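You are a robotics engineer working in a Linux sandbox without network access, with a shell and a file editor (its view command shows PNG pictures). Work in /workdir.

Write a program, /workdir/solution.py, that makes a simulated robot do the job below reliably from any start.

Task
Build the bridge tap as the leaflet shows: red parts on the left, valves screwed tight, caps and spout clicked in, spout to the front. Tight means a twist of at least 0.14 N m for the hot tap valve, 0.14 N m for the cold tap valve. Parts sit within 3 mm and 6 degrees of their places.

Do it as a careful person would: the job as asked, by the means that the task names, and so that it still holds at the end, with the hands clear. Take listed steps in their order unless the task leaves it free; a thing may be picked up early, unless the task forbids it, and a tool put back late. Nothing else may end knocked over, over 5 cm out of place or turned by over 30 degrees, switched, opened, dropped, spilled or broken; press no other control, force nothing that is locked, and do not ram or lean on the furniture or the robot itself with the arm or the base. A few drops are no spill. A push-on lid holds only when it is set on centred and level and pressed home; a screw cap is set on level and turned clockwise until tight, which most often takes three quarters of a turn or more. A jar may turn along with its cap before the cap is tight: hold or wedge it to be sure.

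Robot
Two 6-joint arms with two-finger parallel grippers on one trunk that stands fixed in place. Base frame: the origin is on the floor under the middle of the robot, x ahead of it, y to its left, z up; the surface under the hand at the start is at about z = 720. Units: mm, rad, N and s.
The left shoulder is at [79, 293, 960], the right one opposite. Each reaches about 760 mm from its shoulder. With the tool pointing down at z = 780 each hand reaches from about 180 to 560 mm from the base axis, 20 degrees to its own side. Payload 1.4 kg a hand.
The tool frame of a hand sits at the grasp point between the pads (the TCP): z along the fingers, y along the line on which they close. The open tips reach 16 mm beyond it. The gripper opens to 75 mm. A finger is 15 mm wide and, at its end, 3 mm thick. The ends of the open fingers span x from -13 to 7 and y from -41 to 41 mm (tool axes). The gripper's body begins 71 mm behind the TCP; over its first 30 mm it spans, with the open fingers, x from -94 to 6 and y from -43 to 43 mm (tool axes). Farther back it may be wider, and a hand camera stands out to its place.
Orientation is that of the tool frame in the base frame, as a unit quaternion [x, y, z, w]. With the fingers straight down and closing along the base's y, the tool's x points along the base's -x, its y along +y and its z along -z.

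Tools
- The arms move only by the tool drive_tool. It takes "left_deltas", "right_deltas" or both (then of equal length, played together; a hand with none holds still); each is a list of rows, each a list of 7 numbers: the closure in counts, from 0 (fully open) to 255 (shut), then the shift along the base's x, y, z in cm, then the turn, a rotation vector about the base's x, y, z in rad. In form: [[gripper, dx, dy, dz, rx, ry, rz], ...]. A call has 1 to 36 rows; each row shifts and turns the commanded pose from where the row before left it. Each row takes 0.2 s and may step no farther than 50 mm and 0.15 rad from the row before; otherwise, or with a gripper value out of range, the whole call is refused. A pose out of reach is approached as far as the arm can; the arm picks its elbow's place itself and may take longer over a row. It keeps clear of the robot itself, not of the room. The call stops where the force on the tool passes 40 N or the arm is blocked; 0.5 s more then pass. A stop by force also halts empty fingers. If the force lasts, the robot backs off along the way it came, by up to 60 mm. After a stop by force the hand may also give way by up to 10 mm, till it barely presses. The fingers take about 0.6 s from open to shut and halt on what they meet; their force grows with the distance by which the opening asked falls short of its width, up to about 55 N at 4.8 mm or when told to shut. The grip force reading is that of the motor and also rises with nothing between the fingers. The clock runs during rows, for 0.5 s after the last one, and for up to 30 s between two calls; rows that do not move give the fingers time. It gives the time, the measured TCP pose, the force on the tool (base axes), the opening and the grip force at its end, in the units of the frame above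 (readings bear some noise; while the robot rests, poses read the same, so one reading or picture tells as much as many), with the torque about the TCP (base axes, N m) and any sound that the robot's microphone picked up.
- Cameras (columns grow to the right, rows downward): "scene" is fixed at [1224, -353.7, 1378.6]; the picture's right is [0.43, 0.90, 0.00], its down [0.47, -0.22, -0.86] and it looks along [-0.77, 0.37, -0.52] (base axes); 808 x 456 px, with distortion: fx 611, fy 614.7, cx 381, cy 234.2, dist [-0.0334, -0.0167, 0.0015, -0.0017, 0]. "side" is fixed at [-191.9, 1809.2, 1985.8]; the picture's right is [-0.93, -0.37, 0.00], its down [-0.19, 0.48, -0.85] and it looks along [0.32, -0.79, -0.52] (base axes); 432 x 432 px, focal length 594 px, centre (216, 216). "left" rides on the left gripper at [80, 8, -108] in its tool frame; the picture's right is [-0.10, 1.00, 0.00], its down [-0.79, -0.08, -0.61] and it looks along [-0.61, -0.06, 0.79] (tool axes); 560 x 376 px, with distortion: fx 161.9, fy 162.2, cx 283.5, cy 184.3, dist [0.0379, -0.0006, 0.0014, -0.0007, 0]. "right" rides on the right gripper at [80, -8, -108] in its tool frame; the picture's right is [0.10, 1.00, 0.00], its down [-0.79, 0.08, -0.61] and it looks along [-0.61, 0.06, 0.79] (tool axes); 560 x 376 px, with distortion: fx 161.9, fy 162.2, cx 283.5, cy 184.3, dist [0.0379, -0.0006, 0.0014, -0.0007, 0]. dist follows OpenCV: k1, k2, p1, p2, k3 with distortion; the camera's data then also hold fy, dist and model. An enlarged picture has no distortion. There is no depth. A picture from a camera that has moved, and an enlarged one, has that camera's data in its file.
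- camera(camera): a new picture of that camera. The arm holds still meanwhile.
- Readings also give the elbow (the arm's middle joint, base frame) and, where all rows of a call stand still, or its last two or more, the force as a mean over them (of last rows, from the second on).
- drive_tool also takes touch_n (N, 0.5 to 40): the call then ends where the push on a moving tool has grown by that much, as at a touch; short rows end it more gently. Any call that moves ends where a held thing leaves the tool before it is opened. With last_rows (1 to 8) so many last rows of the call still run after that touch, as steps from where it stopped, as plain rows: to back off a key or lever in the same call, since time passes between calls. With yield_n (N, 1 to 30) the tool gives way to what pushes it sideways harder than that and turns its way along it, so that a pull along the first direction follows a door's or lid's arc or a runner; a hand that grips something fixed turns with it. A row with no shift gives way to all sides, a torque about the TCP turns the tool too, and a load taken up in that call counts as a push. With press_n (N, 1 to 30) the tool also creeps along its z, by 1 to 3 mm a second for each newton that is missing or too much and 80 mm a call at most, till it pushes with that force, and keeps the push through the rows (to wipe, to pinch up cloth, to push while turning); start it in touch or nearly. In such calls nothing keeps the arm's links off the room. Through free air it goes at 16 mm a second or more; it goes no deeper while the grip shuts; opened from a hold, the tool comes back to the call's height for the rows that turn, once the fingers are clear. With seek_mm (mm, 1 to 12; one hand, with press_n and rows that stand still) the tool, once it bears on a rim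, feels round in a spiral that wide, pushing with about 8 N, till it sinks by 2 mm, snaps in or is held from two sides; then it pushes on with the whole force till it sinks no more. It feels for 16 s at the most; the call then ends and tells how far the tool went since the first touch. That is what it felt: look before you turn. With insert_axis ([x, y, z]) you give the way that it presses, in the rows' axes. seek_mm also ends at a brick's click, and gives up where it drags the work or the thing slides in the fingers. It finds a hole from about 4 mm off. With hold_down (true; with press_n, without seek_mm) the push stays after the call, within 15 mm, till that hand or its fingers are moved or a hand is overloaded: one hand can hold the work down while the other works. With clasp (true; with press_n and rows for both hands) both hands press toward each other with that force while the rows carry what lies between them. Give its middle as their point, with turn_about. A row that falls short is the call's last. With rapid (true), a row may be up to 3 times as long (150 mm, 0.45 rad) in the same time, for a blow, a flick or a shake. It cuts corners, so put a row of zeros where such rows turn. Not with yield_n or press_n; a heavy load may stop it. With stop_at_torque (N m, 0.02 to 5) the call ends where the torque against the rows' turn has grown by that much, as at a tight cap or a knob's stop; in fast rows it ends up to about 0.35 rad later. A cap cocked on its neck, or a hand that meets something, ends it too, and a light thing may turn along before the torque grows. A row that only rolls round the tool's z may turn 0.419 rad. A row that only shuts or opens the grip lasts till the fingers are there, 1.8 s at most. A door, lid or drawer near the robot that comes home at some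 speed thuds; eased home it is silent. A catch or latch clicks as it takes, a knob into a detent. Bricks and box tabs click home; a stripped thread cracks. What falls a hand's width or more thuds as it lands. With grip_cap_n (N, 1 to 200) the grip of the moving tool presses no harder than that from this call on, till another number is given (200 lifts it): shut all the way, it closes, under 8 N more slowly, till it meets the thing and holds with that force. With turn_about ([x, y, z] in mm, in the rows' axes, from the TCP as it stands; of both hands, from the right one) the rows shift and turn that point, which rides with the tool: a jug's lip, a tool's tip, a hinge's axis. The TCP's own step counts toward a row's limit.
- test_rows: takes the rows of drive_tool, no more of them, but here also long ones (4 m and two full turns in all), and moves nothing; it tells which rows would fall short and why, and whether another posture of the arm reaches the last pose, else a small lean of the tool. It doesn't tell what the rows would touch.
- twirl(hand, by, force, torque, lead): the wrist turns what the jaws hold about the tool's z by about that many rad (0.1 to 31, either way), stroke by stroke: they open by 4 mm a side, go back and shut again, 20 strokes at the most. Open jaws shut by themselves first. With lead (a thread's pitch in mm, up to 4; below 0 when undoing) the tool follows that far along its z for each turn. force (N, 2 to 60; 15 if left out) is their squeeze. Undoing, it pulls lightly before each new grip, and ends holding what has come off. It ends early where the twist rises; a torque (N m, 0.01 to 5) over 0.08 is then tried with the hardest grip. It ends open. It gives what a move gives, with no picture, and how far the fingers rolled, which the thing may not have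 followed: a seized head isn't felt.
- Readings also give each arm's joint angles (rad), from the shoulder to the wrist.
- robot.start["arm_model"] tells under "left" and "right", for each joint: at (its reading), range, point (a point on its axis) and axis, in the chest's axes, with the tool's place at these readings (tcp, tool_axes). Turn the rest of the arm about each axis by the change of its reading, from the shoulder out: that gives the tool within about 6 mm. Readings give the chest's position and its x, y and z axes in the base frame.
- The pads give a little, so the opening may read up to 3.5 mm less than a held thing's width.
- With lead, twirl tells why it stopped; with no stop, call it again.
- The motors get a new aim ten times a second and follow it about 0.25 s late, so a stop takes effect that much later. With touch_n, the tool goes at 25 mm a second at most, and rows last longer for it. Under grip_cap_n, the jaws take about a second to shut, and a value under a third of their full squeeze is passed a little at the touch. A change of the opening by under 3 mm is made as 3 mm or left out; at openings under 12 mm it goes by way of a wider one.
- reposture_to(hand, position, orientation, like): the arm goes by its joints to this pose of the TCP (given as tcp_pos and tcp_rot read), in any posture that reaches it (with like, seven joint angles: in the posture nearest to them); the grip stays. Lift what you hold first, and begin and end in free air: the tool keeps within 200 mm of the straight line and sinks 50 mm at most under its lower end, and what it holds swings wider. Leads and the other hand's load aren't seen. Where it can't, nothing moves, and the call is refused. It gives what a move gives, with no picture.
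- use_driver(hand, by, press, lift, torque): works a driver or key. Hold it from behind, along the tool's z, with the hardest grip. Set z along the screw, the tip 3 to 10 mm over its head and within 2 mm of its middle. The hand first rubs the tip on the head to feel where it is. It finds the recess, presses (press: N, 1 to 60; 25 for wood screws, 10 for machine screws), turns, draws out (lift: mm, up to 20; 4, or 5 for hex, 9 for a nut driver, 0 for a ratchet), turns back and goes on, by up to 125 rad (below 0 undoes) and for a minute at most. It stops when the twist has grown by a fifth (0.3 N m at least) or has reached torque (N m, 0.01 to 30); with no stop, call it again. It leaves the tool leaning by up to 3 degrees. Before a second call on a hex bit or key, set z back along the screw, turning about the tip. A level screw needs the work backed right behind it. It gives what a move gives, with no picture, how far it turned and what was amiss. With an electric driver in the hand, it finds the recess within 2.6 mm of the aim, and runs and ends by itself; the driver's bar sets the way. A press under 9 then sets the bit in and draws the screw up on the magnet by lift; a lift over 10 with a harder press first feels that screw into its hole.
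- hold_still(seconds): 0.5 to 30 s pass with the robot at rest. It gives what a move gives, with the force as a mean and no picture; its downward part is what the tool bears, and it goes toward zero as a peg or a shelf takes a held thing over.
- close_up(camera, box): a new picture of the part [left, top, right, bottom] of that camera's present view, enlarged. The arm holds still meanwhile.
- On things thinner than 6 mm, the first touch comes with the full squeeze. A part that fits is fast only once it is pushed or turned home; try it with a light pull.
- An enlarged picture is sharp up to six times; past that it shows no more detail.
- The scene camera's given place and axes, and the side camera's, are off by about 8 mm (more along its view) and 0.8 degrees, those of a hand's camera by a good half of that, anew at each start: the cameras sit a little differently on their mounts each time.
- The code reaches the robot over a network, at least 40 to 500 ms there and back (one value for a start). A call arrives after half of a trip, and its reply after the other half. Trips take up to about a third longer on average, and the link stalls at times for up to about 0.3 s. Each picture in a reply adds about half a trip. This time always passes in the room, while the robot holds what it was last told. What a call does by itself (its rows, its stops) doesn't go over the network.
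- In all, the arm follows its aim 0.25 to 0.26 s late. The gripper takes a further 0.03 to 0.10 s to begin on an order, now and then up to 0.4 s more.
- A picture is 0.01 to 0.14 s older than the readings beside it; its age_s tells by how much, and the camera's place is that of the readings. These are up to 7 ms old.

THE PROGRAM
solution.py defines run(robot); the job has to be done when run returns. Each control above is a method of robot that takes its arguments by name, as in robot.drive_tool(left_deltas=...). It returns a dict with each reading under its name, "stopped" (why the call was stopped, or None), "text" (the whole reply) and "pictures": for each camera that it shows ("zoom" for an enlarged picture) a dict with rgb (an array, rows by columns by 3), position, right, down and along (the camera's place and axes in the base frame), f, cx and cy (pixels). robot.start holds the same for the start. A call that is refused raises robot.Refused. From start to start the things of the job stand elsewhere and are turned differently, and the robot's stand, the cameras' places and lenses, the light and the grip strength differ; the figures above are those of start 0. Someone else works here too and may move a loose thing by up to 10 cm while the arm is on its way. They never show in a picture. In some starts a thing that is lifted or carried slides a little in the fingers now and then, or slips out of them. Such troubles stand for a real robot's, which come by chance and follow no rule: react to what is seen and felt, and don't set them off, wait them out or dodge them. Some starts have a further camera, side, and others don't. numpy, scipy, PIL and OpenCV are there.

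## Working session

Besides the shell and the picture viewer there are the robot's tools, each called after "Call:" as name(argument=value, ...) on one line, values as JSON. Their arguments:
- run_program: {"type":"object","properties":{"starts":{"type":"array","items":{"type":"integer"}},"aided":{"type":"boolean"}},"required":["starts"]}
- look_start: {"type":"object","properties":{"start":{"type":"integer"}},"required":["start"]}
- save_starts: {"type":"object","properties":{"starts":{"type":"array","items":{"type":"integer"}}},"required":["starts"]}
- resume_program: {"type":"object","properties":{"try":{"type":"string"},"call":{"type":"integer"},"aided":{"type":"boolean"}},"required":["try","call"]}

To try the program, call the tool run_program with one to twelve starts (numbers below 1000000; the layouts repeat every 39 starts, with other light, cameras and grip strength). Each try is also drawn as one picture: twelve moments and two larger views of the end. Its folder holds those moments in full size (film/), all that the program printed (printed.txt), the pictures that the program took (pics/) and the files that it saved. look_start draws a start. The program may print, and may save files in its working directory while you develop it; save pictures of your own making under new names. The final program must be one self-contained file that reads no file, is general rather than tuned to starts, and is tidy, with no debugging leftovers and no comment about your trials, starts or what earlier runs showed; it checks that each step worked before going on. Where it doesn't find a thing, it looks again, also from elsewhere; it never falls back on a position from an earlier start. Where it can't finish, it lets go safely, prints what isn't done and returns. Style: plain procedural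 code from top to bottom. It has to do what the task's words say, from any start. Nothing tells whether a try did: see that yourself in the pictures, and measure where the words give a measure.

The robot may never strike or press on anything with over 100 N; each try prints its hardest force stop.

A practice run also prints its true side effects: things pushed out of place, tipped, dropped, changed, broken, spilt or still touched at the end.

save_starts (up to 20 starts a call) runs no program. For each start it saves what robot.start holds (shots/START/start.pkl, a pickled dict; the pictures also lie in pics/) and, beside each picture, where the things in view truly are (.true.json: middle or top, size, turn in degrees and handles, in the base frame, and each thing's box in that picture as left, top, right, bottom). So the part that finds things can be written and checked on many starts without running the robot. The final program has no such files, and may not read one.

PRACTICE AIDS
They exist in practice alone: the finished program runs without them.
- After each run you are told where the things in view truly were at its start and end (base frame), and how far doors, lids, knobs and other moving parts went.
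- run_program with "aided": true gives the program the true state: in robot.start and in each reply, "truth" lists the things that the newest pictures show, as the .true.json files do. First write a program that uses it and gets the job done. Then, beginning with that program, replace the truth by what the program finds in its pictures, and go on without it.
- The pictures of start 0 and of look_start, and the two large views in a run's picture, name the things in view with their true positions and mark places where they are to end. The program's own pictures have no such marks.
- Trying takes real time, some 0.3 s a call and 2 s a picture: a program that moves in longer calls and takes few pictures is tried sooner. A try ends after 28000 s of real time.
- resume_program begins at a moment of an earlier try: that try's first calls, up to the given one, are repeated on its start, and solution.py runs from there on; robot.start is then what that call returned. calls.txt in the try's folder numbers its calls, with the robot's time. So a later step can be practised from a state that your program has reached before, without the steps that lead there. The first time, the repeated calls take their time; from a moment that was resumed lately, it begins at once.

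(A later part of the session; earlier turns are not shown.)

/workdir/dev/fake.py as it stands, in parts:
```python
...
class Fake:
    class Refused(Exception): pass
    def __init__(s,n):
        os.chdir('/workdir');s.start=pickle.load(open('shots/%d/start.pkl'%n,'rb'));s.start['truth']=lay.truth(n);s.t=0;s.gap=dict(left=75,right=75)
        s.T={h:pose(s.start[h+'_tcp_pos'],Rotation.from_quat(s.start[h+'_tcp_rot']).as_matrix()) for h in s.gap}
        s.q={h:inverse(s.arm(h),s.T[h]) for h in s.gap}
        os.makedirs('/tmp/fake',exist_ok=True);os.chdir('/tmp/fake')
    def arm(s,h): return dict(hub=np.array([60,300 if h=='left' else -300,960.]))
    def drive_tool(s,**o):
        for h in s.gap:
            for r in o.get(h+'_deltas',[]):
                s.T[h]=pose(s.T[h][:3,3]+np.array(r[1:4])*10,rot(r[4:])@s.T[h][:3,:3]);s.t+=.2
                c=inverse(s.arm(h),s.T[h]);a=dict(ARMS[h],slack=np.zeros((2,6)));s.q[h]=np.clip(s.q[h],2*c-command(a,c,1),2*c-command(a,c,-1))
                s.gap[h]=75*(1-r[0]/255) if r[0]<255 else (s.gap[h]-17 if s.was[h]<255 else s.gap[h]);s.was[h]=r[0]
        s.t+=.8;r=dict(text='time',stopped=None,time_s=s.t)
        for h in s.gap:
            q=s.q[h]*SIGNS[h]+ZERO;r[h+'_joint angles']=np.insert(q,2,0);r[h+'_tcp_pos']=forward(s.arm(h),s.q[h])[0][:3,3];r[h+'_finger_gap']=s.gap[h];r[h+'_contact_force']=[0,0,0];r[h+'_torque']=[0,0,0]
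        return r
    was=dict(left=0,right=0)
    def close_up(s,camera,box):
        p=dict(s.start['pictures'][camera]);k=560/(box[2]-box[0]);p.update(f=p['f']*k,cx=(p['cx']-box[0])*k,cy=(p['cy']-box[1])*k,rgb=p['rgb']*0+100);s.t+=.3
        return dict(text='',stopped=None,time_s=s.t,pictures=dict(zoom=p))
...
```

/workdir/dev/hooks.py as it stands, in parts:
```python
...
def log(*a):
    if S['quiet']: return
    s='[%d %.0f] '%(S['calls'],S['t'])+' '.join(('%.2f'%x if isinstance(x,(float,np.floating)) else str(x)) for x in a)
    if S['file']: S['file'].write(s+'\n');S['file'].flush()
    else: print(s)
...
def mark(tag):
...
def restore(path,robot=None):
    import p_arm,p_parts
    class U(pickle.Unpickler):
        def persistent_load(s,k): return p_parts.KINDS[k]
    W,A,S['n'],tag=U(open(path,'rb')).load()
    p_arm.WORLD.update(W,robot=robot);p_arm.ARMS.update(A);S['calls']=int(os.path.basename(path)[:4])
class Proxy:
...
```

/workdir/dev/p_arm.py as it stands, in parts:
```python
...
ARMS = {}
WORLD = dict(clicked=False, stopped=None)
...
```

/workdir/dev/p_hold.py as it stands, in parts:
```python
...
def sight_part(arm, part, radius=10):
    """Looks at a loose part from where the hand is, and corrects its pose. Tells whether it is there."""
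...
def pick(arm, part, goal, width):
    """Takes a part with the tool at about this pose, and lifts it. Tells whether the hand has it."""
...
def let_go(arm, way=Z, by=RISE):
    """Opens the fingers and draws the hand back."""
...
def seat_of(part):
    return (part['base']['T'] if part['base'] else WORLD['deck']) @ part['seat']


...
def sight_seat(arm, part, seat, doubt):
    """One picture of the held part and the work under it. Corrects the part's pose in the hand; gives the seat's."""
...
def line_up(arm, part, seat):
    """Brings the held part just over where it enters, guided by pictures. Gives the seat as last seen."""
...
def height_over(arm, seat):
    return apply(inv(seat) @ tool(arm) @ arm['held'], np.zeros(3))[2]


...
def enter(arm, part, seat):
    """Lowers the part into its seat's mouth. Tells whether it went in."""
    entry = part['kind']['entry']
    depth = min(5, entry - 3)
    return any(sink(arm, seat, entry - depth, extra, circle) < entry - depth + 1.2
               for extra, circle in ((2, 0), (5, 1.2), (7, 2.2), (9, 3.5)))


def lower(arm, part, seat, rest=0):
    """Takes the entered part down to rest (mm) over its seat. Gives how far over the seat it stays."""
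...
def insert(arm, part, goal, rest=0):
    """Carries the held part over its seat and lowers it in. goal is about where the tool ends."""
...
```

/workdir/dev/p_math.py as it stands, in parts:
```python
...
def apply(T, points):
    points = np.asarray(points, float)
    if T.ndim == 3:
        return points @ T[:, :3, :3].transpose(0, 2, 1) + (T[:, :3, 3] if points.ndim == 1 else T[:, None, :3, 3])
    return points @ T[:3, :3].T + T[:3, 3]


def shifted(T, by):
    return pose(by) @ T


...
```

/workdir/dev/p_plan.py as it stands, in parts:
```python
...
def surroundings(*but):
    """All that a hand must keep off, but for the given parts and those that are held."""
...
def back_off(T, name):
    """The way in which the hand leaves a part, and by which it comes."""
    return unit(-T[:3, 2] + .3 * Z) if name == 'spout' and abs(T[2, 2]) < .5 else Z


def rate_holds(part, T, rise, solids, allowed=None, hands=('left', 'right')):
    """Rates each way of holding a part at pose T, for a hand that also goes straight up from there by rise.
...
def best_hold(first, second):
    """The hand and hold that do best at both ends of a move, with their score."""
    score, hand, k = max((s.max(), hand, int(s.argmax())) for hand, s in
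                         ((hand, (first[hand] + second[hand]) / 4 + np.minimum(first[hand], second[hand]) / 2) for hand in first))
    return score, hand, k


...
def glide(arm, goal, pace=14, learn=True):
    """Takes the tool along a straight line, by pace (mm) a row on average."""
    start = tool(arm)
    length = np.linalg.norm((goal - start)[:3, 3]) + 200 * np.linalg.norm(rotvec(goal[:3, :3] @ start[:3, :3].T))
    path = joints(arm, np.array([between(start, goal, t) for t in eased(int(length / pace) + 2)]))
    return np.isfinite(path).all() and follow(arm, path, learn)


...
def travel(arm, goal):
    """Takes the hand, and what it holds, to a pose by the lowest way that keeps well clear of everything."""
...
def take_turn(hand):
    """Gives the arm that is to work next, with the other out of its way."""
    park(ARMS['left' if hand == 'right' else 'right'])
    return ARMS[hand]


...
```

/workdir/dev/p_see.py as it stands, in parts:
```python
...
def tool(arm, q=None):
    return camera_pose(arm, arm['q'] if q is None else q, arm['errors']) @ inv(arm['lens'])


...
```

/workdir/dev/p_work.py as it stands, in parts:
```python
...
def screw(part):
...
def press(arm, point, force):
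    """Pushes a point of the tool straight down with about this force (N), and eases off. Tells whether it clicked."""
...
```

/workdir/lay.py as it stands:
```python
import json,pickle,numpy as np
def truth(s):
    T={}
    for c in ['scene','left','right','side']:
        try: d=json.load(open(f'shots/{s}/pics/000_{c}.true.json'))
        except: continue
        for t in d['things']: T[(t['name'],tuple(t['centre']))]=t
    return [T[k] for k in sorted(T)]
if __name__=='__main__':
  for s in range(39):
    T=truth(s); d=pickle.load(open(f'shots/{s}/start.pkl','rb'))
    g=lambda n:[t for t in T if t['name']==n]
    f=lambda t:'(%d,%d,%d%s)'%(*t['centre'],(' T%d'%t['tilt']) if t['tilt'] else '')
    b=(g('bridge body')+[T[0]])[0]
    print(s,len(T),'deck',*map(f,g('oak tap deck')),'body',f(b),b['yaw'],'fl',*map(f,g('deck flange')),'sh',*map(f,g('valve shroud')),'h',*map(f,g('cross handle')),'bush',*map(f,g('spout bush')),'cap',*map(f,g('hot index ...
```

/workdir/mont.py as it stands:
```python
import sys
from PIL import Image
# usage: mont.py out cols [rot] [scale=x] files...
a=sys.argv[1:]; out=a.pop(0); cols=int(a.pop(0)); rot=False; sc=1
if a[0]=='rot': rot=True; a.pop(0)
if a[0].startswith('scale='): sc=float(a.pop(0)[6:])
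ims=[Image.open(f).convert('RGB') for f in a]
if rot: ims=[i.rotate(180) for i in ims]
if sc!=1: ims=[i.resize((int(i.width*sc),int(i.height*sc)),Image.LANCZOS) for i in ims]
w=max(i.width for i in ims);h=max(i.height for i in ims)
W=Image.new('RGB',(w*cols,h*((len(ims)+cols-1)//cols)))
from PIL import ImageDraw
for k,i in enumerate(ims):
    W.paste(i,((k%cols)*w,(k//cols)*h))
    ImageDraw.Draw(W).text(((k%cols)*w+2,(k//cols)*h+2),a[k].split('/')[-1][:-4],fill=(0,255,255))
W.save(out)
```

```bash
cd /workdir; cat > solution.py <<'E'
import sys; sys.path.insert(0,'/workdir/dev')
from stub import *
def run(robot):
    robot=hooks.Proxy(robot)
    hooks.restore('/workdir/runs/024_start15/m/0347.pkl',robot)
    P=WORLD['parts']
    P[4]['seated']=True
    P[11]['T']=shifted(P[11]['T'],[-41,-51,0])
    glide(ARMS['right'],shifted(tool(ARMS['right']),50*Z),8)
    P[3]['T']=shifted(P[3]['T'],(seat_of(P[3])[2,3]+6-P[3]['T'][2,3])*Z)
    log('screwed',screw(P[3]))
    for part in P[5:]:
        mark(part['name'])
        solids=surroundings(part)
        s1,p1=rate_holds(part,part['T'],RISE,solids);s2,p2=rate_holds(part,seat_of(part),part['kind']['clear']+18,solids,s1)
        score,hand,k=best_hold(s1,s2);log('plan',part['name'],score,hand,k,s1[hand][k],s2[hand][k])
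        if score<-99: continue
        arm=take_turn(hand)
        if not pick(arm,part,p1[hand][k],part['kind']['widths'][k]): break
        mark('picked '+part['name'])
        kind=part['kind']
        travel(arm, shifted(p2[hand][k], (kind['clear'] + 18) * Z))
        seat=line_up(arm,part,seat_of(part))
        mark('lined '+part['name'])
        ok=enter(arm,part,seat);log('entered',ok)
        h=lower(arm,part,seat);log('lowered',h)
        seat=sight_seat(arm,part,seat,3);log('seen height',height_over(arm,seat))
        mark('in '+part['name'])
        if ok and part['name'].split()[-1] in('cap','bush','spout','handle'):
            WORLD['clicked']=False
            for F in (6,10,15,20,26,33,40):
                c=press(arm,apply(arm['held'],np.zeros(3)),F)
                seat=sight_seat(arm,part,seat,3);h=height_over(arm,seat);log('seen height',h)
                if c or h<.5 and part['name'].split()[-1] in('bush','handle'): break
        let_go(arm,back_off(tool(arm),part['name']));part['seated']=True;part['T']=seat_of(part)
        sight_part(arm,part,4)
    mark('end')
E
python3 - <<'E'
import re
s=open('/workdir/dev/fake.py').read()
s=s.replace("    was=dict(left=0,right=0)","    was=dict(left=0,right=0)\n    def reposture_to(s,**o): raise s.Refused()")
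open('/workdir/dev/fake.py','w').write(s)
E
cd dev; timeout 300 python3 fake.py 15 2>&1 | tail -5; tail -5 /tmp/fake/log.txt
```

```text
    u, s, vh = gufunc(a, signature=signature)
               ~~~~~~^^^^^^^^^^^^^^^^^^^^^^^^
    raise LinAlgError("SVD did not converge")
numpy.linalg.LinAlgError: SVD did not converge
[347 0] strokes left [ 60.  35. -90.]
[347 0] travel right [ 270.   -470.    991.94] rows 30 spare -2.75
```

```bash
cd /workdir/dev; python3 - <<'E'
s=open('fake.py').read()
s=s.replace("    def drive_tool(s,**o):\n","    synced=False\n    def drive_tool(s,**o):\n        if not s.synced:\n            s.synced=True\n            for h,a in ARMS.items(): s.q[h]=a['q'];s.T[h]=a.get('aim0',s.T[h])\n")
open('fake.py','w').write(s)
s=open('hooks.py').read()
s=s.replace("p_arm.ARMS.update(A);","p_arm.ARMS.update(A);[a.update(aim0=a['aim']) for a in A.values()];")
open('hooks.py','w').write(s)
E
timeout 500 python3 fake.py 15 2>&1 | tail -5; grep -v "#\|steer\|REPLY" /tmp/fake/log.txt | cut -c1-150| tail -25
```

```text
[553 479] line up 0 off [-2.18 -0.15  0.  ] 18.07 tilt [ 0.02 -0.01  0.21]
[559 487] line up 1 off [-0.37 -0.06  0.  ] 7.22 tilt [-0.04 -0.04  0.04]
[559 487] MARK lined spout cpu 10
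[560 489] sink 18.50 2 0 [-1.41  0.41 16.56]
[560 489] entered True
[561 492] lower [-0.16 -0.06  1.86] [0 0 0]
[562 493] sink 0 4 0 [-1.19  0.42 -3.97]
[562 493] lowered -3.97
[563 494] seen height -3.97
[563 494] MARK in spout cpu 10
[564 497] press 6 [ 0.   32.17 17.12 23.49  0.    0.  ] command [-0.43  0.82  0.2  -2.33 -0.61 -0.01] time
[565 497] seen height -34.33
[566 501] press 10 [ 0.   32.09 17.02 23.56  8.    0.  ] command [-0.43  0.88  0.23 -2.23 -0.61 -0.02] time
[567 501] seen height -63.66
[568 505] press 15 [ 0.   31.95 16.9  23.6  13.67 -6.33] command [-0.43  0.94  0.27 -2.13 -0.58 -0.03] time
[569 505] seen height -92.06
[570 510] press 20 [  0.    31.74  16.77  23.6   13.94 -14.32] command [-0.43  1.01  0.3  -2.03 -0.55 -0.05] time
[571 510] seen height -119.48
[572 515] press 26 [  0.    31.46  16.63  23.55  14.23 -14.41] command [-0.43  1.07  0.34 -1.94 -0.51 -0.08] time
[573 515] seen height -145.66
[574 520] press 33 [ -0.    31.11  16.46  23.42  14.54 -14.48] command [-0.43  1.14  0.38 -1.84 -0.46 -0.12] time
[575 520] seen height -170.46
[576 525] press 40 [  0.    30.69  16.28  23.21  14.85 -14.55] command [-0.43  1.21  0.41 -1.77 -0.41 -0.16] time
[577 526] seen height -193.78
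[581 531] MARK end cpu 11
```

Call:
resume_program(try="024_start15", call=347, aided=true)

```text
start 15: the program ran to its end; ended at 1652 s after 507 calls; force stops 0; side effects: none; picture: runs/028_start15/film.png
truly, at the start (base frame, mm): deck flange middle [459.0, 234.0, 744.0], turned -166.0 degrees; deck flange middle [348.0, 290.0, 726.0], turned -139.0 degrees; bridge body middle [428.0, -40.0, 777.0], turned -90.0 degrees; valve shroud middle [328.0, -16.0, 732.0], turned 90.0 degrees; cross handle middle [324.0, -135.0, 728.0], turned 96.0 degrees; valve shroud middle [491.0, -252.0, 750.0], turned 1.0 degrees; cross handle middle [432.0, -388.0, 746.0], turned -78.0 degrees; spout bush middle [463.0, 161.0, 755.0], turned 77.0 degrees; hot tap valve middle [655.0, -235.0, 774.0], turned -90.0 degrees; hot index cap middle [420.0, -235.0, 744.0], turned -90.0 degrees; cold tap valve middle [655.0, -300.0, 774.0], turned -90.0 degrees; cold index cap middle [420.0, -295.0, 744.0], turned -90.0 degrees; swan neck spout middle [611.0, 237.0, 760.0], turned 110.0 degrees; oak tap deck middle [560.0, -40.0, 770.0], turned -90.0 degrees; tap kit board middle [540.0, -40.0, 740.0], turned -90.0 degrees
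truly, at the end (base frame, mm): deck flange middle [561.0, -130.0, 774.0], turned 165.0 degrees; deck flange middle [561.0, 51.0, 774.0], turned -164.0 degrees; bridge body middle [561.0, -40.0, 819.0], turned -90.0 degrees; valve shroud middle [561.0, 50.0, 862.0], turned 104.0 degrees; cross handle middle [562.0, 49.0, 882.0], turned 90.0 degrees; valve shroud middle [562.0, -130.0, 862.0], turned 5.0 degrees; cross handle middle [562.0, -130.0, 882.0], turned -9.0 degrees; spout bush middle [561.0, -40.0, 850.0], turned 59.0 degrees; hot tap valve middle [561.0, 50.0, 864.0], turned -73.0 degrees; hot index cap middle [592.0, 121.0, 746.0], turned 121.0 degrees; cold tap valve middle [561.0, -130.0, 864.0], turned -34.0 degrees; cold index cap middle [561.0, -130.0, 897.0], turned -76.0 degrees; swan neck spout middle [518.0, -64.0, 803.0], turned -10.0 degrees; oak tap deck middle [561.0, -40.0, 770.0], turned -90.0 degrees; tap kit board middle [540.0, -40.0, 740.0], turned -90.0 degrees; bridge tap leaflet middle [852.0, 150.0, 853.0], turned -86.0 degrees
```

```bash
cd /workdir; grep -v "steer" runs/028_start15/log.txt | cut -c1-200 
```

```text
[347 0] strokes left [ 60.  35. -90.]
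[347 0] travel right [ 270.   -470.    991.94] rows 30 spare -2.75
[348 673] travel left [558.2   22.7  932.18] rows 35 spare 4.38
[352 684] #67 valve 0.63 0.40 h 5.75 yaw 29.6
[358 701] #68 valve 0.61 0.44 h 5.00 yaw 27.9
[367 721] #69 valve 0.61 0.44 h 4.28 yaw 27.5
[373 738] #70 valve 0.60 0.45 h 3.59 yaw 22.4
[380 756] #71 valve 0.62 0.44 h 3.01 yaw 20.0
[386 773] #72 valve 0.62 0.52 h 2.35 yaw 16.8
[395 793] #73 valve 0.61 0.52 h 1.67 yaw 14.7
[401 810] #74 valve 0.60 0.54 h 1.15 yaw 12.5
[408 828] #75 valve 0.58 0.55 h 0.46 yaw 9.8
[410 829] #76 valve 0.58 0.51 h 0.41 yaw 9.9
[420 853] tighten gap 22.60 stopped False gone 27.50
[422 854] #77 valve 0.56 0.56 h 0.45 yaw 42.9
[424 863] tighten gap 22.30 stopped False gone 27.74
[426 864] #78 valve 0.48 0.60 h 0.12 yaw 15.1
[433 884] tighten gap 22.30 stopped False gone 27.79
[435 885] #79 valve 0.53 0.58 h 0.22 yaw 47.3
[437 896] tighten gap 22.30 stopped False gone 26.80
[439 897] #80 valve 0.49 0.59 h 0.07 yaw 21.3
[446 914] REPLY ['stopped in row 15 (left hand): the torque grew by the amount asked; the commanded pose is now the measured one'] [[-1.3, -1.2, -0.4], [0.08, -0.11, 0.17], [0.5, -0.3, 0.5], [0.01, 0.
[447 915] tighten gap 22.60 stopped True gone 7.30
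[449 916] #81 valve 0.52 0.66 h -0.16 yaw 14.7
[453 922] REPLY ['stopped in row 5 (left hand): the torque grew by the amount asked; the commanded pose is now the measured one'] [[0.6, -1.5, 0.2], [0.2, -0.04, 0.41], [-0.8, -0.9, -0.4], [0.01, -0.0
[454 922] tighten gap 22.30 stopped True gone 0.06
[456 924] #82 valve 0.56 0.67 h -0.13 yaw 14.7
[457 927] screwed True
[457 927] MARK hot shroud cpu 4
[457 927] plan hot shroud 5.88 left 11 5.88 5.88
[457 927] travel left [322.62 -25.62 792.88] rows 19 spare 4.49
[459 932] #83 hot shroud 0.73 [ 1.77 -1.7  -1.06]
[468 946] gripped hot shroud 34.80 37
[469 949] MARK picked hot shroud cpu 4
[469 949] travel left [559.99  30.23 938.6 ] rows 28 spare 2.00
[471 956] #84 seat 0.60 [-3.   0.4 -0.8] held 0.64 [ 9.3 -0.1 19.6]
[471 956] line up 0 off [0.22 2.19 0.  ] 54.94 tilt [-0.31 -0.05  0.  ]
[476 964] #85 seat 0.65 [0.2 0.6 0. ] held 0.63 [ 9.7 -0.  18.9]
[476 964] line up 1 off [-1.13 -0.07  0.  ] 5.04 tilt [ 0.11  0.24 -0.  ]
[484 974] #86 seat 0.62 [0.7 0.5 0.4] held 0.62 [ 9.7  0.  19. ]
[484 974] line up 2 off [-0.32 -0.66  0.  ] 5.72 tilt [ 0.28  0.47 -0.  ]
[486 975] #87 seat 0.62 [-0.1 -0.  -0.4] held 0.62 [ 9.7  0.  19. ]
[486 975] line up 3 off [ 0.09 -0.13  0.  ] 5.69 tilt [ 0.19  0.59 -0.  ]
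[486 975] MARK lined hot shroud cpu 5
[487 977] sink 7 2 0 [-0.03  0.08  4.4 ]
[487 977] entered True
[488 978] sink 0 4 0 [ 0.35 -0.39 -1.11]
[488 978] lowered -1.11
[489 978] #88 seat 0.59 [-0.7  0.3 -0.1] held 0.52 [ 9.5 -0.  19.1]
[489 978] seen height -0.93
[489 978] MARK in hot shroud cpu 5
[493 983] #89 hot shroud 0.52 [-1.78  0.36 -1.21]
[493 983] MARK cold shroud cpu 5
[493 983] plan cold shroud 5.89 right 10 5.89 5.89
[493 983] travel left [270.   470.   991.94] rows 32 spare 2.04
[494 991] travel right [ 474.93 -273.33  811.53] rows 19 spare 5.00
[496 996] #90 cold shroud 0.79 [ 2.84  0.73 -2.7 ]
[503 1007] gripped cold shroud 34.80 37
[504 1010] MARK picked cold shroud cpu 5
[504 1010] travel right [ 551.11 -153.45  940.16] rows 20 spare 2.00
[506 1015] #91 seat 0.61 [-1.9  0.  -0.3] held 0.69 [ 5.9  0.2 20.9]
[506 1015] line up 0 off [-1.21  0.56  0.  ] 54.72 tilt [-0.5   0.22 -0.  ]
[515 1028] #92 seat 0.60 [ 0.4 -0.3 -0.2] held 0.66 [ 6.4  0.2 20.4]
[515 1028] line up 1 off [-1.77 -0.3   0.  ] 7.33 tilt [ 0.32 -0.23 -0.  ]
[524 1039] #93 seat 0.58 [ 0.  -0.1 -0.2] held 0.67 [ 6.3  0.1 20.5]
[524 1039] line up 2 off [0.01 0.44 0.  ] 8.41 tilt [ 0.08  0.12 -0.  ]
[524 1039] MARK lined cold shroud cpu 6
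[525 1041] sink 7 2 0 [-0.22  1.09  6.3 ]
[525 1041] entered True
[526 1042] sink 0 4 0 [ 0.13  0.54 -2.13]
[526 1042] lowered -2.13
[527 1042] #94 seat 0.60 [-1.4 -0.1 -0.6] held 0.54 [ 6.2  0.1 20.7]
[527 1042] seen height -1.63
[527 1042] MARK in cold shroud cpu 6
[531 1047] #95 cold shroud 0.65 [-0.32  0.12 -1.77]
[531 1047] MARK hot handle cpu 6
[531 1047] plan hot handle 5.64 left 11 5.63 5.66
[531 1047] travel right [ 270.   -470.    991.94] rows 28 spare 2.40
[532 1054] travel left [ 313.24 -144.76  797.08] rows 44 spare 5.00
[535 1064] #96 hot handle 0.52 [-1.43 -0.82  2.19]
[542 1075] gripped hot handle 21.80 22.60
[543 1078] MARK picked hot handle cpu 6
[543 1078] travel left [560.92  31.46 942.8 ] rows 25 spare 2.00
[545 1084] #97 seat 0.42 [-3.6 -0.  -0.3] held 0.48 [10.5  0.2 23.7]
[545 1084] line up 0 off [3.34 2.14 0.  ] 23.27 tilt [ 0.07  1.22 -0.49]
[557 1100] #98 seat 0.39 [3.  0.5 0.5] held 0.47 [10.2  0.1 24.2]
[557 1100] line up 1 off [-4.37 -0.36  0.  ] 3.32 tilt [ 0.91 -0.45 -0.12]
[566 1112] #99 seat 0.42 [-0.2 -0.9 -0.1] held 0.46 [10.1  0.  24.4]
[566 1112] line up 2 off [-0.41  0.66  0.  ] 5.05 tilt [0.32 0.48 0.12]
[569 1115] #100 seat 0.42 [-0.3 -0.8 -0.2] held 0.46 [10.1 -0.  24.4]
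[569 1115] line up 3 off [0.35 0.97 0.  ] 5.21 tilt [ 0.4   0.49 -0.19]
[575 1123] #101 seat 0.41 [-0.1  0.3 -0.2] held 0.45 [10.  -0.  24.4]
[575 1123] line up 4 off [ 0.22 -0.64  0.  ] 5.93 tilt [0.83 0.43 0.06]
[580 1128] #102 seat 0.41 [ 0.2 -0.2  0.2] held 0.46 [10.  -0.  24.4]
[580 1128] line up 5 off [-0.14 -0.12  0.  ] 5.92 tilt [0.74 0.39 0.14]
[580 1128] MARK lined hot handle cpu 9
[581 1130] sink 19 2 0 [-0.74  0.59 21.56]
[582 1138] sink 19 5 1.20 [-0.3   1.73 20.78]
[583 1145] sink 19 7 2.20 [-0.46  1.96 20.21]
[584 1152] sink 19 9 3.50 [-1.12  2.49  4.74]
[584 1152] entered True
[585 1154] sink 0 4 0 [-1.57  1.98  2.86]
[586 1155] sink 0 8 0 [-1.49  1.99  2.03]
[587 1162] sink 0 8 1.50 [-1.2   1.7  -0.73]
[587 1162] lowered -0.73
[588 1162] #103 seat 0.45 [ 1.4  0.6 -0.7] held 0.40 [10.8  0.1 23.3]
[588 1162] seen height 0.38
[588 1162] MARK in hot handle cpu 9
[589 1166] press 6 [ 1.36 -4.64  6.47 -4.68 -3.97 -1.98] command [-0.41  0.97 -0.62 -0.68 -0.21 -0.35] stops so far: 2, the hardest at 40 N
[590 1166] #104 seat 0.44 [-0.   0.2  1. ] held 0.39 [10.8  0.1 23.4]
[590 1166] seen height 0.27
[594 1171] #105 hot handle 0.47 [-2.06  1.61  1.5 ]
[594 1171] MARK cold handle cpu 10
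[594 1171] plan cold handle 5.67 right 10 5.68 5.67
[594 1171] travel left [270.   470.   991.94] rows 28 spare 5.00
[595 1178] travel right [ 410.99 -403.08  815.73] rows 14 spare 5.00
[597 1182] #106 cold handle 0.59 [-1.86 -0.44 -0.06]
[604 1193] gripped cold handle 21.80 22.60
[605 1196] MARK picked cold handle cpu 10
[605 1196] travel right [ 552.18 -155.39  944.37] rows 26 spare 2.00
[607 1203] #107 seat 0.45 [0.7 0.5 0.2] held 0.51 [ 7.6 -0.3 25.7]
[607 1203] line up 0 off [ 0.05 -0.19  0.  ] 15.02 tilt [0.88 0.88 0.56]
[610 1206] #108 seat 0.52 [-0.2  1.5 -0.4] held 0.50 [ 7.9 -0.3 25.3]
[610 1206] line up 1 off [-0.38 -1.83  0.  ] 3.70 tilt [ 1.35 -0.2   0.92]
[619 1218] #109 seat 0.50 [ 0.  -0.4 -0.1] held 0.52 [ 7.9 -0.3 25.4]
[619 1218] line up 2 off [-0.55  0.75  0.  ] 5.05 tilt [ 0.34 -0.32 -0.09]
[628 1229] #110 seat 0.50 [-0.1 -0.2 -0.1] held 0.52 [ 7.9 -0.3 25.4]
[628 1229] line up 3 off [-1.3  -0.43  0.  ] 4.80 tilt [ 0.65 -0.46  0.03]
[637 1240] #111 seat 0.49 [ 0.4 -0.7  0.1] held 0.52 [ 7.9 -0.3 25.5]
[637 1240] line up 4 off [-1.17  0.59  0.  ] 6.44 tilt [ 0.4  -0.29 -0.23]
[644 1249] #112 seat 0.50 [0.3 0.2 0.6] held 0.51 [ 7.8 -0.3 25.6]
[644 1249] line up 5 off [-0.38 -0.38  0.  ] 3.00 tilt [ 0.76 -0.71  0.12]
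[644 1249] MARK lined cold handle cpu 12
[645 1251] sink 19 2 0 [-0.82 -1.04 18.73]
[645 1251] entered True
[646 1254] lower [-1.02 -0.78  0.62] [ 1.3  0.5 -1.1]
[647 1255] sink 0 4 0 [-1.64 -0.4  -2.34]
[647 1255] lowered -2.34
[648 1255] #113 seat 0.49 [-0.5  0.5 -1.7] held 0.40 [ 8.2 -0.3 25. ]
[648 1255] seen height -0.43
[648 1255] MARK in cold handle cpu 13
[649 1259] press 6 [-1.32 -1.96 -1.46  1.01  0.27  1.85] command [ 0.3   0.76 -0.3  -0.81  0.22  0.43] stops so far: 2, the hardest at 40 N
[650 1259] #114 seat 0.45 [ 0.3 -0.7  1.6] held 0.41 [ 8.1 -0.4 25.1]
[650 1259] seen height -0.66
[654 1264] #115 cold handle 0.53 [-0.95  0.69 -0.26]
[654 1264] MARK hot cap cpu 13
[654 1264] plan hot cap 5.93 right 12 5.95 5.92
[654 1264] travel right [ 402.87 -253.7   809.1 ] rows 37 spare 5.00
[657 1274] #116 hot cap 0.71 [ 2.68  0.63 -0.32]
[668 1290] gripped hot cap 20.40 22
[669 1293] MARK picked hot cap cpu 14
[669 1293] travel right [559.88  23.18 937.36] rows 38 spare 2.00
[672 1303] #117 seat 0.36 [ 2.5 -3.6  0.1] held 0.51 [ 9.7  0.  20.8]
[672 1303] line up 0 off [-3.25  3.79  0.  ] 7.81 tilt [ 0.28 -0.41  0.  ]
[676 1308] #118 seat 0.37 [-0.3  0.7  0.2] held 0.54 [ 9.   0.5 21.8]
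[676 1308] line up 1 off [0.98 0.64 0.  ] 2.60 tilt [-0.49 -0.39  0.  ]
[685 1319] #119 seat 0.37 [-0.2 -0.3 -0.2] held 0.54 [ 8.7  0.5 22. ]
[685 1319] line up 2 off [0.41 0.78 0.  ] 5.37 tilt [-1.42  0.67 -0.01]
[690 1325] #120 seat 0.38 [ 0.7 -0.6  0.2] held 0.56 [ 8.5  0.6 22.3]
[690 1325] line up 3 off [-0.17  0.93  0.  ] 2.59 tilt [-0.64  0.   -0.  ]
[698 1334] #121 seat 0.37 [-0.1  0.6  0.2] held 0.54 [ 8.5  0.6 22.3]
[698 1334] line up 4 off [ 0.36 -0.67  0.  ] 4.30 tilt [-0.11  0.53 -0.01]
[700 1336] #122 seat 0.37 [-0.3  0.1 -0.1] held 0.56 [ 8.5  0.6 22.5]
[700 1336] line up 5 off [ 0.2  -0.21  0.  ] 4.21 tilt [-0.42  0.2  -0.  ]
[700 1336] MARK lined hot cap cpu 15
[701 1338] sink 3 2 0 [-0.18  0.19  7.13]
[702 1345] sink 3 5 1.20 [2.02 0.99 6.86]
[703 1352] sink 3 7 2.20 [5.7  2.31 6.75]
[704 1360] sink 3 9 3.50 [10.44  4.73  6.99]
[704 1360] entered False
[705 1362] sink 0 4 0 [10.5   4.99  6.8 ]
[706 1363] sink 0 8 0 [10.38  5.02  6.5 ]
[707 1370] sink 0 8 1.50 [13.76  7.26  6.4 ]
[708 1378] sink 0 12 2.50 [17.56 10.39 -1.61]
[708 1378] lowered -1.61
[709 1378] #123 seat 0.33 [ 0.5  0.1 -2.5] held 0.54 [ 8.5  0.5 22. ]
[709 1378] seen height 1.43
[709 1378] MARK in hot cap cpu 16
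[711 1380] REPLY ['heard: thud']  []
[713 1382] #124 hot cap 0.21 [-0.62 -3.32  2.07]
[713 1382] MARK cold cap cpu 16
[713 1382] plan cold cap 5.95 right 10 5.97 5.95
[713 1382] travel right [ 402.07 -312.07  810.53] rows 33 spare 5.00
[715 1391] #125 cold cap 0.86 [ 1.78  0.24 -0.14]
[722 1401] gripped cold cap 20.90 22
[723 1404] MARK picked cold cap cpu 16
[723 1404] travel right [ 551.12 -153.26  939.66] rows 28 spare 2.00
[725 1411] #126 seat 0.43 [-0.9 -2.2  0.6] held 0.56 [ 7.6 -0.2 19.9]
[725 1411] line up 0 off [-2.87  1.    0.  ] 9.78 tilt [ 1.02  0.81 -0.01]
[730 1417] #127 seat 0.43 [-0.2  0.7 -0.5] held 0.58 [ 7.7 -0.2 19.8]
[730 1417] line up 1 off [-0.18 -0.79  0.  ] 6.91 tilt [-0.24  0.79  0.  ]
[735 1423] #128 seat 0.47 [ 0.3 -0.2  0.2] held 0.59 [ 7.9 -0.2 19.4]
[735 1423] line up 2 off [-0.64 -0.21  0.  ] 3.99 tilt [-0.06  0.64  0.  ]
[744 1434] #129 seat 0.45 [ 0.4 -0.4  0.1] held 0.60 [ 7.8 -0.2 19.5]
[744 1434] line up 3 off [-0.12 -0.24  0.  ] 4.91 tilt [-0.11  0.33  0.  ]
[744 1434] MARK lined cold cap cpu 17
[745 1436] sink 3 2 0 [-0.58 -0.04  0.74]
[745 1436] entered True
[746 1437] sink 0 4 0 [-0.37  0.25  0.53]
[746 1437] lowered 0.53
[747 1437] #130 seat 0.46 [-0.5 -0.2 -2. ] held 0.61 [ 8.  -0.3 19.1]
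[747 1437] seen height 2.72
[747 1437] MARK in cold cap cpu 18
[748 1441] press 6 [ 0.25 -3.07  0.42 -2.05  0.08 -0.02] command [ 0.34  0.75 -0.34 -0.8  -0.03 -0.07] stops so far: 2, the hardest at 40 N
[749 1441] #131 seat 0.47 [0.3 0.2 1.6] held 0.61 [ 8.  -0.3 19.1]
[749 1441] seen height 2.70
[750 1444] press 10 [ 0.03 -0.64  1.33 -0.35  0.01  0.99] command [ 0.34  0.78 -0.32 -0.76 -0.03 -0.07] stops so far: 2, the hardest at 40 N
[751 1444] #132 seat 0.46 [-0.2 -0.1 -0.2] held 0.61 [ 8.  -0.2 19.2]
[751 1444] seen height 2.70
[752 1448] REPLY ['heard: snap']  []
[752 1448] press 15 [ 1.01  1.25  2.94 -2.67 -0.32  0.1 ] command [ 0.34  0.81 -0.3  -0.71 -0.03 -0.06] stops so far: 2, the hardest at 40 N
[753 1448] #133 seat 0.47 [-0.   0.3  0.1] held 0.63 [ 7.8 -0.2 19.4]
[753 1448] seen height 1.10
[754 1452] press 20 [ 0.48  0.17 -0.18 -0.27  0.15 -0.04] command [ 0.34  0.84 -0.28 -0.67 -0.03 -0.06] stops so far: 2, the hardest at 40 N
[755 1452] #134 seat 0.47 [0.1 0.4 0. ] held 0.65 [ 7.6 -0.2 19.6]
[755 1452] seen height 0.98
[756 1456] press 26 [ 0.26  0.64 -1.3   2.39  0.08 -1.02] command [ 0.34  0.88 -0.25 -0.62 -0.03 -0.06] stops so far: 2, the hardest at 40 N
[757 1456] #135 seat 0.47 [-0.2  0.1  0. ] held 0.64 [ 7.4 -0.2 19.7]
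[757 1456] seen height 0.90
[758 1458] REPLY ['stopped in row 8 (right hand): the arm was blocked; the commanded pose is now the measured one'] [[0.3, -0.1, 0.0], [-0.02, 0.04, 0.02], [-1.7, -1.6, 4.3], [-0.12, 0.09, -0.01]] []
[759 1459] press 33 [ 1.75  1.13 -0.05 -0.62 -0.07  0.01] command [ 0.35  0.92 -0.22 -0.55 -0.03 -0.06] stops so far: 3, the hardest at 40 N
[760 1459] #136 seat 0.47 [-0.1  1.  -0.5] held 0.62 [ 7.3 -0.2 19.8]
[760 1459] seen height 0.86
[761 1462] REPLY ['stopped in row 10 (right hand): the arm was blocked; the commanded pose is now the measured one'] [[-0.5, 0.0, 0.1], [-0.03, -0.03, -0.02], [-1.6, -0.3, 2.4], [-0.11, 0.09, -0.01]] 
[762 1462] press 40 [ 1.3  -1.91  3.06 -2.98 -2.22  0.06] command [ 0.35  0.97 -0.19 -0.48 -0.03 -0.06] stops so far: 4, the hardest at 40 N
[763 1462] #137 seat 0.48 [0.1 0.3 0.2] held 0.65 [ 7.4 -0.2 19.7]
[763 1462] seen height 0.94
[767 1468] #138 cold cap 0.83 [-0.81 -0.2   0.32]
[767 1468] MARK bush cpu 19
[767 1468] plan bush 5.90 right 10 5.90 5.91
[767 1468] travel right [424.42  87.38 836.23] rows 15 spare 0.40
[769 1472] #139 bush 0.75 [1.74 4.07 1.5 ]
[772 1478] gripped bush 30.70 32.00
[773 1480] MARK picked bush cpu 20
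[773 1480] travel right [556.05 -64.64 924.92] rows 22 spare 1.78
[775 1486] #140 seat 0.43 [-0.2  0.5  0.1] held 0.55 [18.6  0.1 41.1]
[775 1486] line up 0 off [ 0.66 -1.76  0.  ] 17.26 tilt [ 0.15  0.03 -0.  ]
[786 1501] #141 seat 0.50 [-0.4  0.2 -0.5] held 0.57 [19.   0.  40.6]
[786 1501] line up 1 off [ 0.65 -0.09  0.  ] 7.20 tilt [ 0.09  0.35 -0.  ]
[792 1508] #142 seat 0.50 [ 0.6 -0.6  0.1] held 0.58 [19.   0.  40.5]
[792 1508] line up 2 off [-0.27  0.37  0.  ] 7.21 tilt [ 0.02  0.18 -0.  ]
[792 1508] MARK lined bush cpu 21
[793 1509] sink 21 2 0 [-0.94 -0.26 21.02]
[793 1509] entered True
[794 1512] lower [-0.47  0.4  20.95] [-1.3 -1.2  4.1]
[795 1513] sink 0 4 0 [-0.47  0.34 18.56]
[796 1515] sink 0 8 0 [-0.38  0.64 17.27]
[797 1522] sink 0 8 1.50 [ 0.65  0.78 17.16]
[798 1530] sink 0 12 2.50 [ 0.7   1.04 16.61]
[798 1530] lowered 16.61
[799 1530] #143 seat 0.54 [ 0.2  0.3 -3.9] held 0.61 [18.8  0.1 41. ]
[799 1530] seen height 20.25
[799 1530] MARK in bush cpu 21
[800 1533] press 6 [-0.91 -5.36 -3.1   5.07  0.73  0.07] command [ 0.51  0.88 -0.47 -0.84 -0.04 -0.03] stops so far: 4, the hardest at 40 N
[801 1533] #144 seat 0.55 [ 0.3 -0.2  3.5] held 0.57 [18.8  0.1 41. ]
[801 1533] seen height 20.21
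[802 1536] press 10 [ 0.44 -0.66  7.35 -7.29  0.14 -0.04] command [ 0.51  0.91 -0.45 -0.79 -0.04 -0.03] stops so far: 4, the hardest at 40 N
[803 1536] #145 seat 0.56 [0.  0.3 0.3] held 0.59 [18.8  0.1 40.9]
[803 1536] seen height 18.45
[804 1540] press 15 [-1.38 -2.68  6.37 -4.83  0.16 -0.04] command [ 0.51  0.94 -0.42 -0.74 -0.04 -0.03] stops so far: 4, the hardest at 40 N
[805 1540] #146 seat 0.56 [ 0.  -0.8 -0.2] held 0.59 [18.8  0.1 41. ]
[805 1540] seen height 18.30
[806 1544] press 20 [ -0.02   2.14  13.47 -10.03  -1.     0.01] command [ 0.51  0.97 -0.4  -0.69 -0.03 -0.03] stops so far: 4, the hardest at 40 N
[807 1544] #147 seat 0.56 [-0.1 -0.3  0.6] held 0.64 [18.9  0.  40.8]
[807 1544] seen height 12.99
[808 1548] press 26 [-0.88 25.14  1.42 -9.71 -0.28  0.08] command [ 0.51  1.01 -0.36 -0.64 -0.03 -0.03] stops so far: 4, the hardest at 40 N
[809 1548] #148 seat 0.51 [-0.1 -0.3  0.5] held 0.73 [18.6  0.2 40.5]
[809 1548] seen height -0.18
[813 1553] #149 bush 0.90 [ 0.3   0.12 -0.15]
[813 1553] MARK spout cpu 22
[813 1553] plan spout 1.06 left 164 2.21 0.67
[813 1553] travel right [ 270.   -470.    991.94] rows 32 spare 5.00
[814 1561] travel left [674.22 210.99 821.73] rows 31 spare 5.00
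[816 1568] #150 spout 0.63 [-0.48 -0.96 -5.41]
[821 1576] gripped spout 19.20 19.40
[822 1579] MARK picked spout cpu 23
[822 1579] travel left [555.97 -54.23 994.08] rows 37 spare 2.00
[825 1589] #151 seat 0.33 [ 1.8  1.6 -3.6] held 0.52 [106.6  -0.7   8.4]
[825 1589] line up 0 off [-6.35  0.32  0.  ] 20.10 tilt [ 0.55 -0.2   0.36]
[832 1598] #152 seat 0.38 [-0.7 -0.4  0. ] held 0.53 [106.5  -0.6   8. ]
[832 1598] line up 1 off [0.53 1.05 0.  ] 8.92 tilt [ 0.73  0.82 -0.32]
[841 1609] #153 seat 0.40 [-0.5 -0.4  0. ] held 0.51 [106.5  -0.4   8.1]
[841 1609] line up 2 off [ 0.36 -0.16  0.  ] 7.68 tilt [ 0.59  0.91 -0.96]
[841 1609] MARK lined spout cpu 24
[842 1611] sink 18.50 2 0 [ 0.59 -0.15 22.68]
[843 1618] sink 18.50 5 1.20 [ 2.77 -1.76 22.52]
[844 1626] sink 18.50 7 2.20 [ 5.54 -3.61 22.37]
[845 1633] sink 18.50 9 3.50 [10.03 -5.77 22.41]
[845 1633] entered False
[846 1637] lower [10.27 -4.14 22.47] [ 0.8 -0.5 -2.6]
[847 1638] sink 0 4 0 [13.63 -6.11 21.51]
[848 1640] sink 0 8 0 [18.03 -8.84 21.12]
[849 1647] sink 0 8 1.50 [17.02 -7.89 -1.02]
[849 1647] lowered -1.02
[850 1647] #154 seat 0.35 [ 0.   3.1 -2.8] held 0.58 [106.7   0.1  15.6]
[850 1647] seen height 2.19
[850 1647] MARK in spout cpu 24
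[854 1652] #155 spout 0.26 [10.57 -6.05 -5.81]
[854 1652] MARK end cpu 25
```

```bash
cd /workdir; python3 mont.py /tmp/m.png 3 runs/028_start15/v/{087,097,102,112,122,129,133,142,153}.jpg
```

```text
(no output)
```

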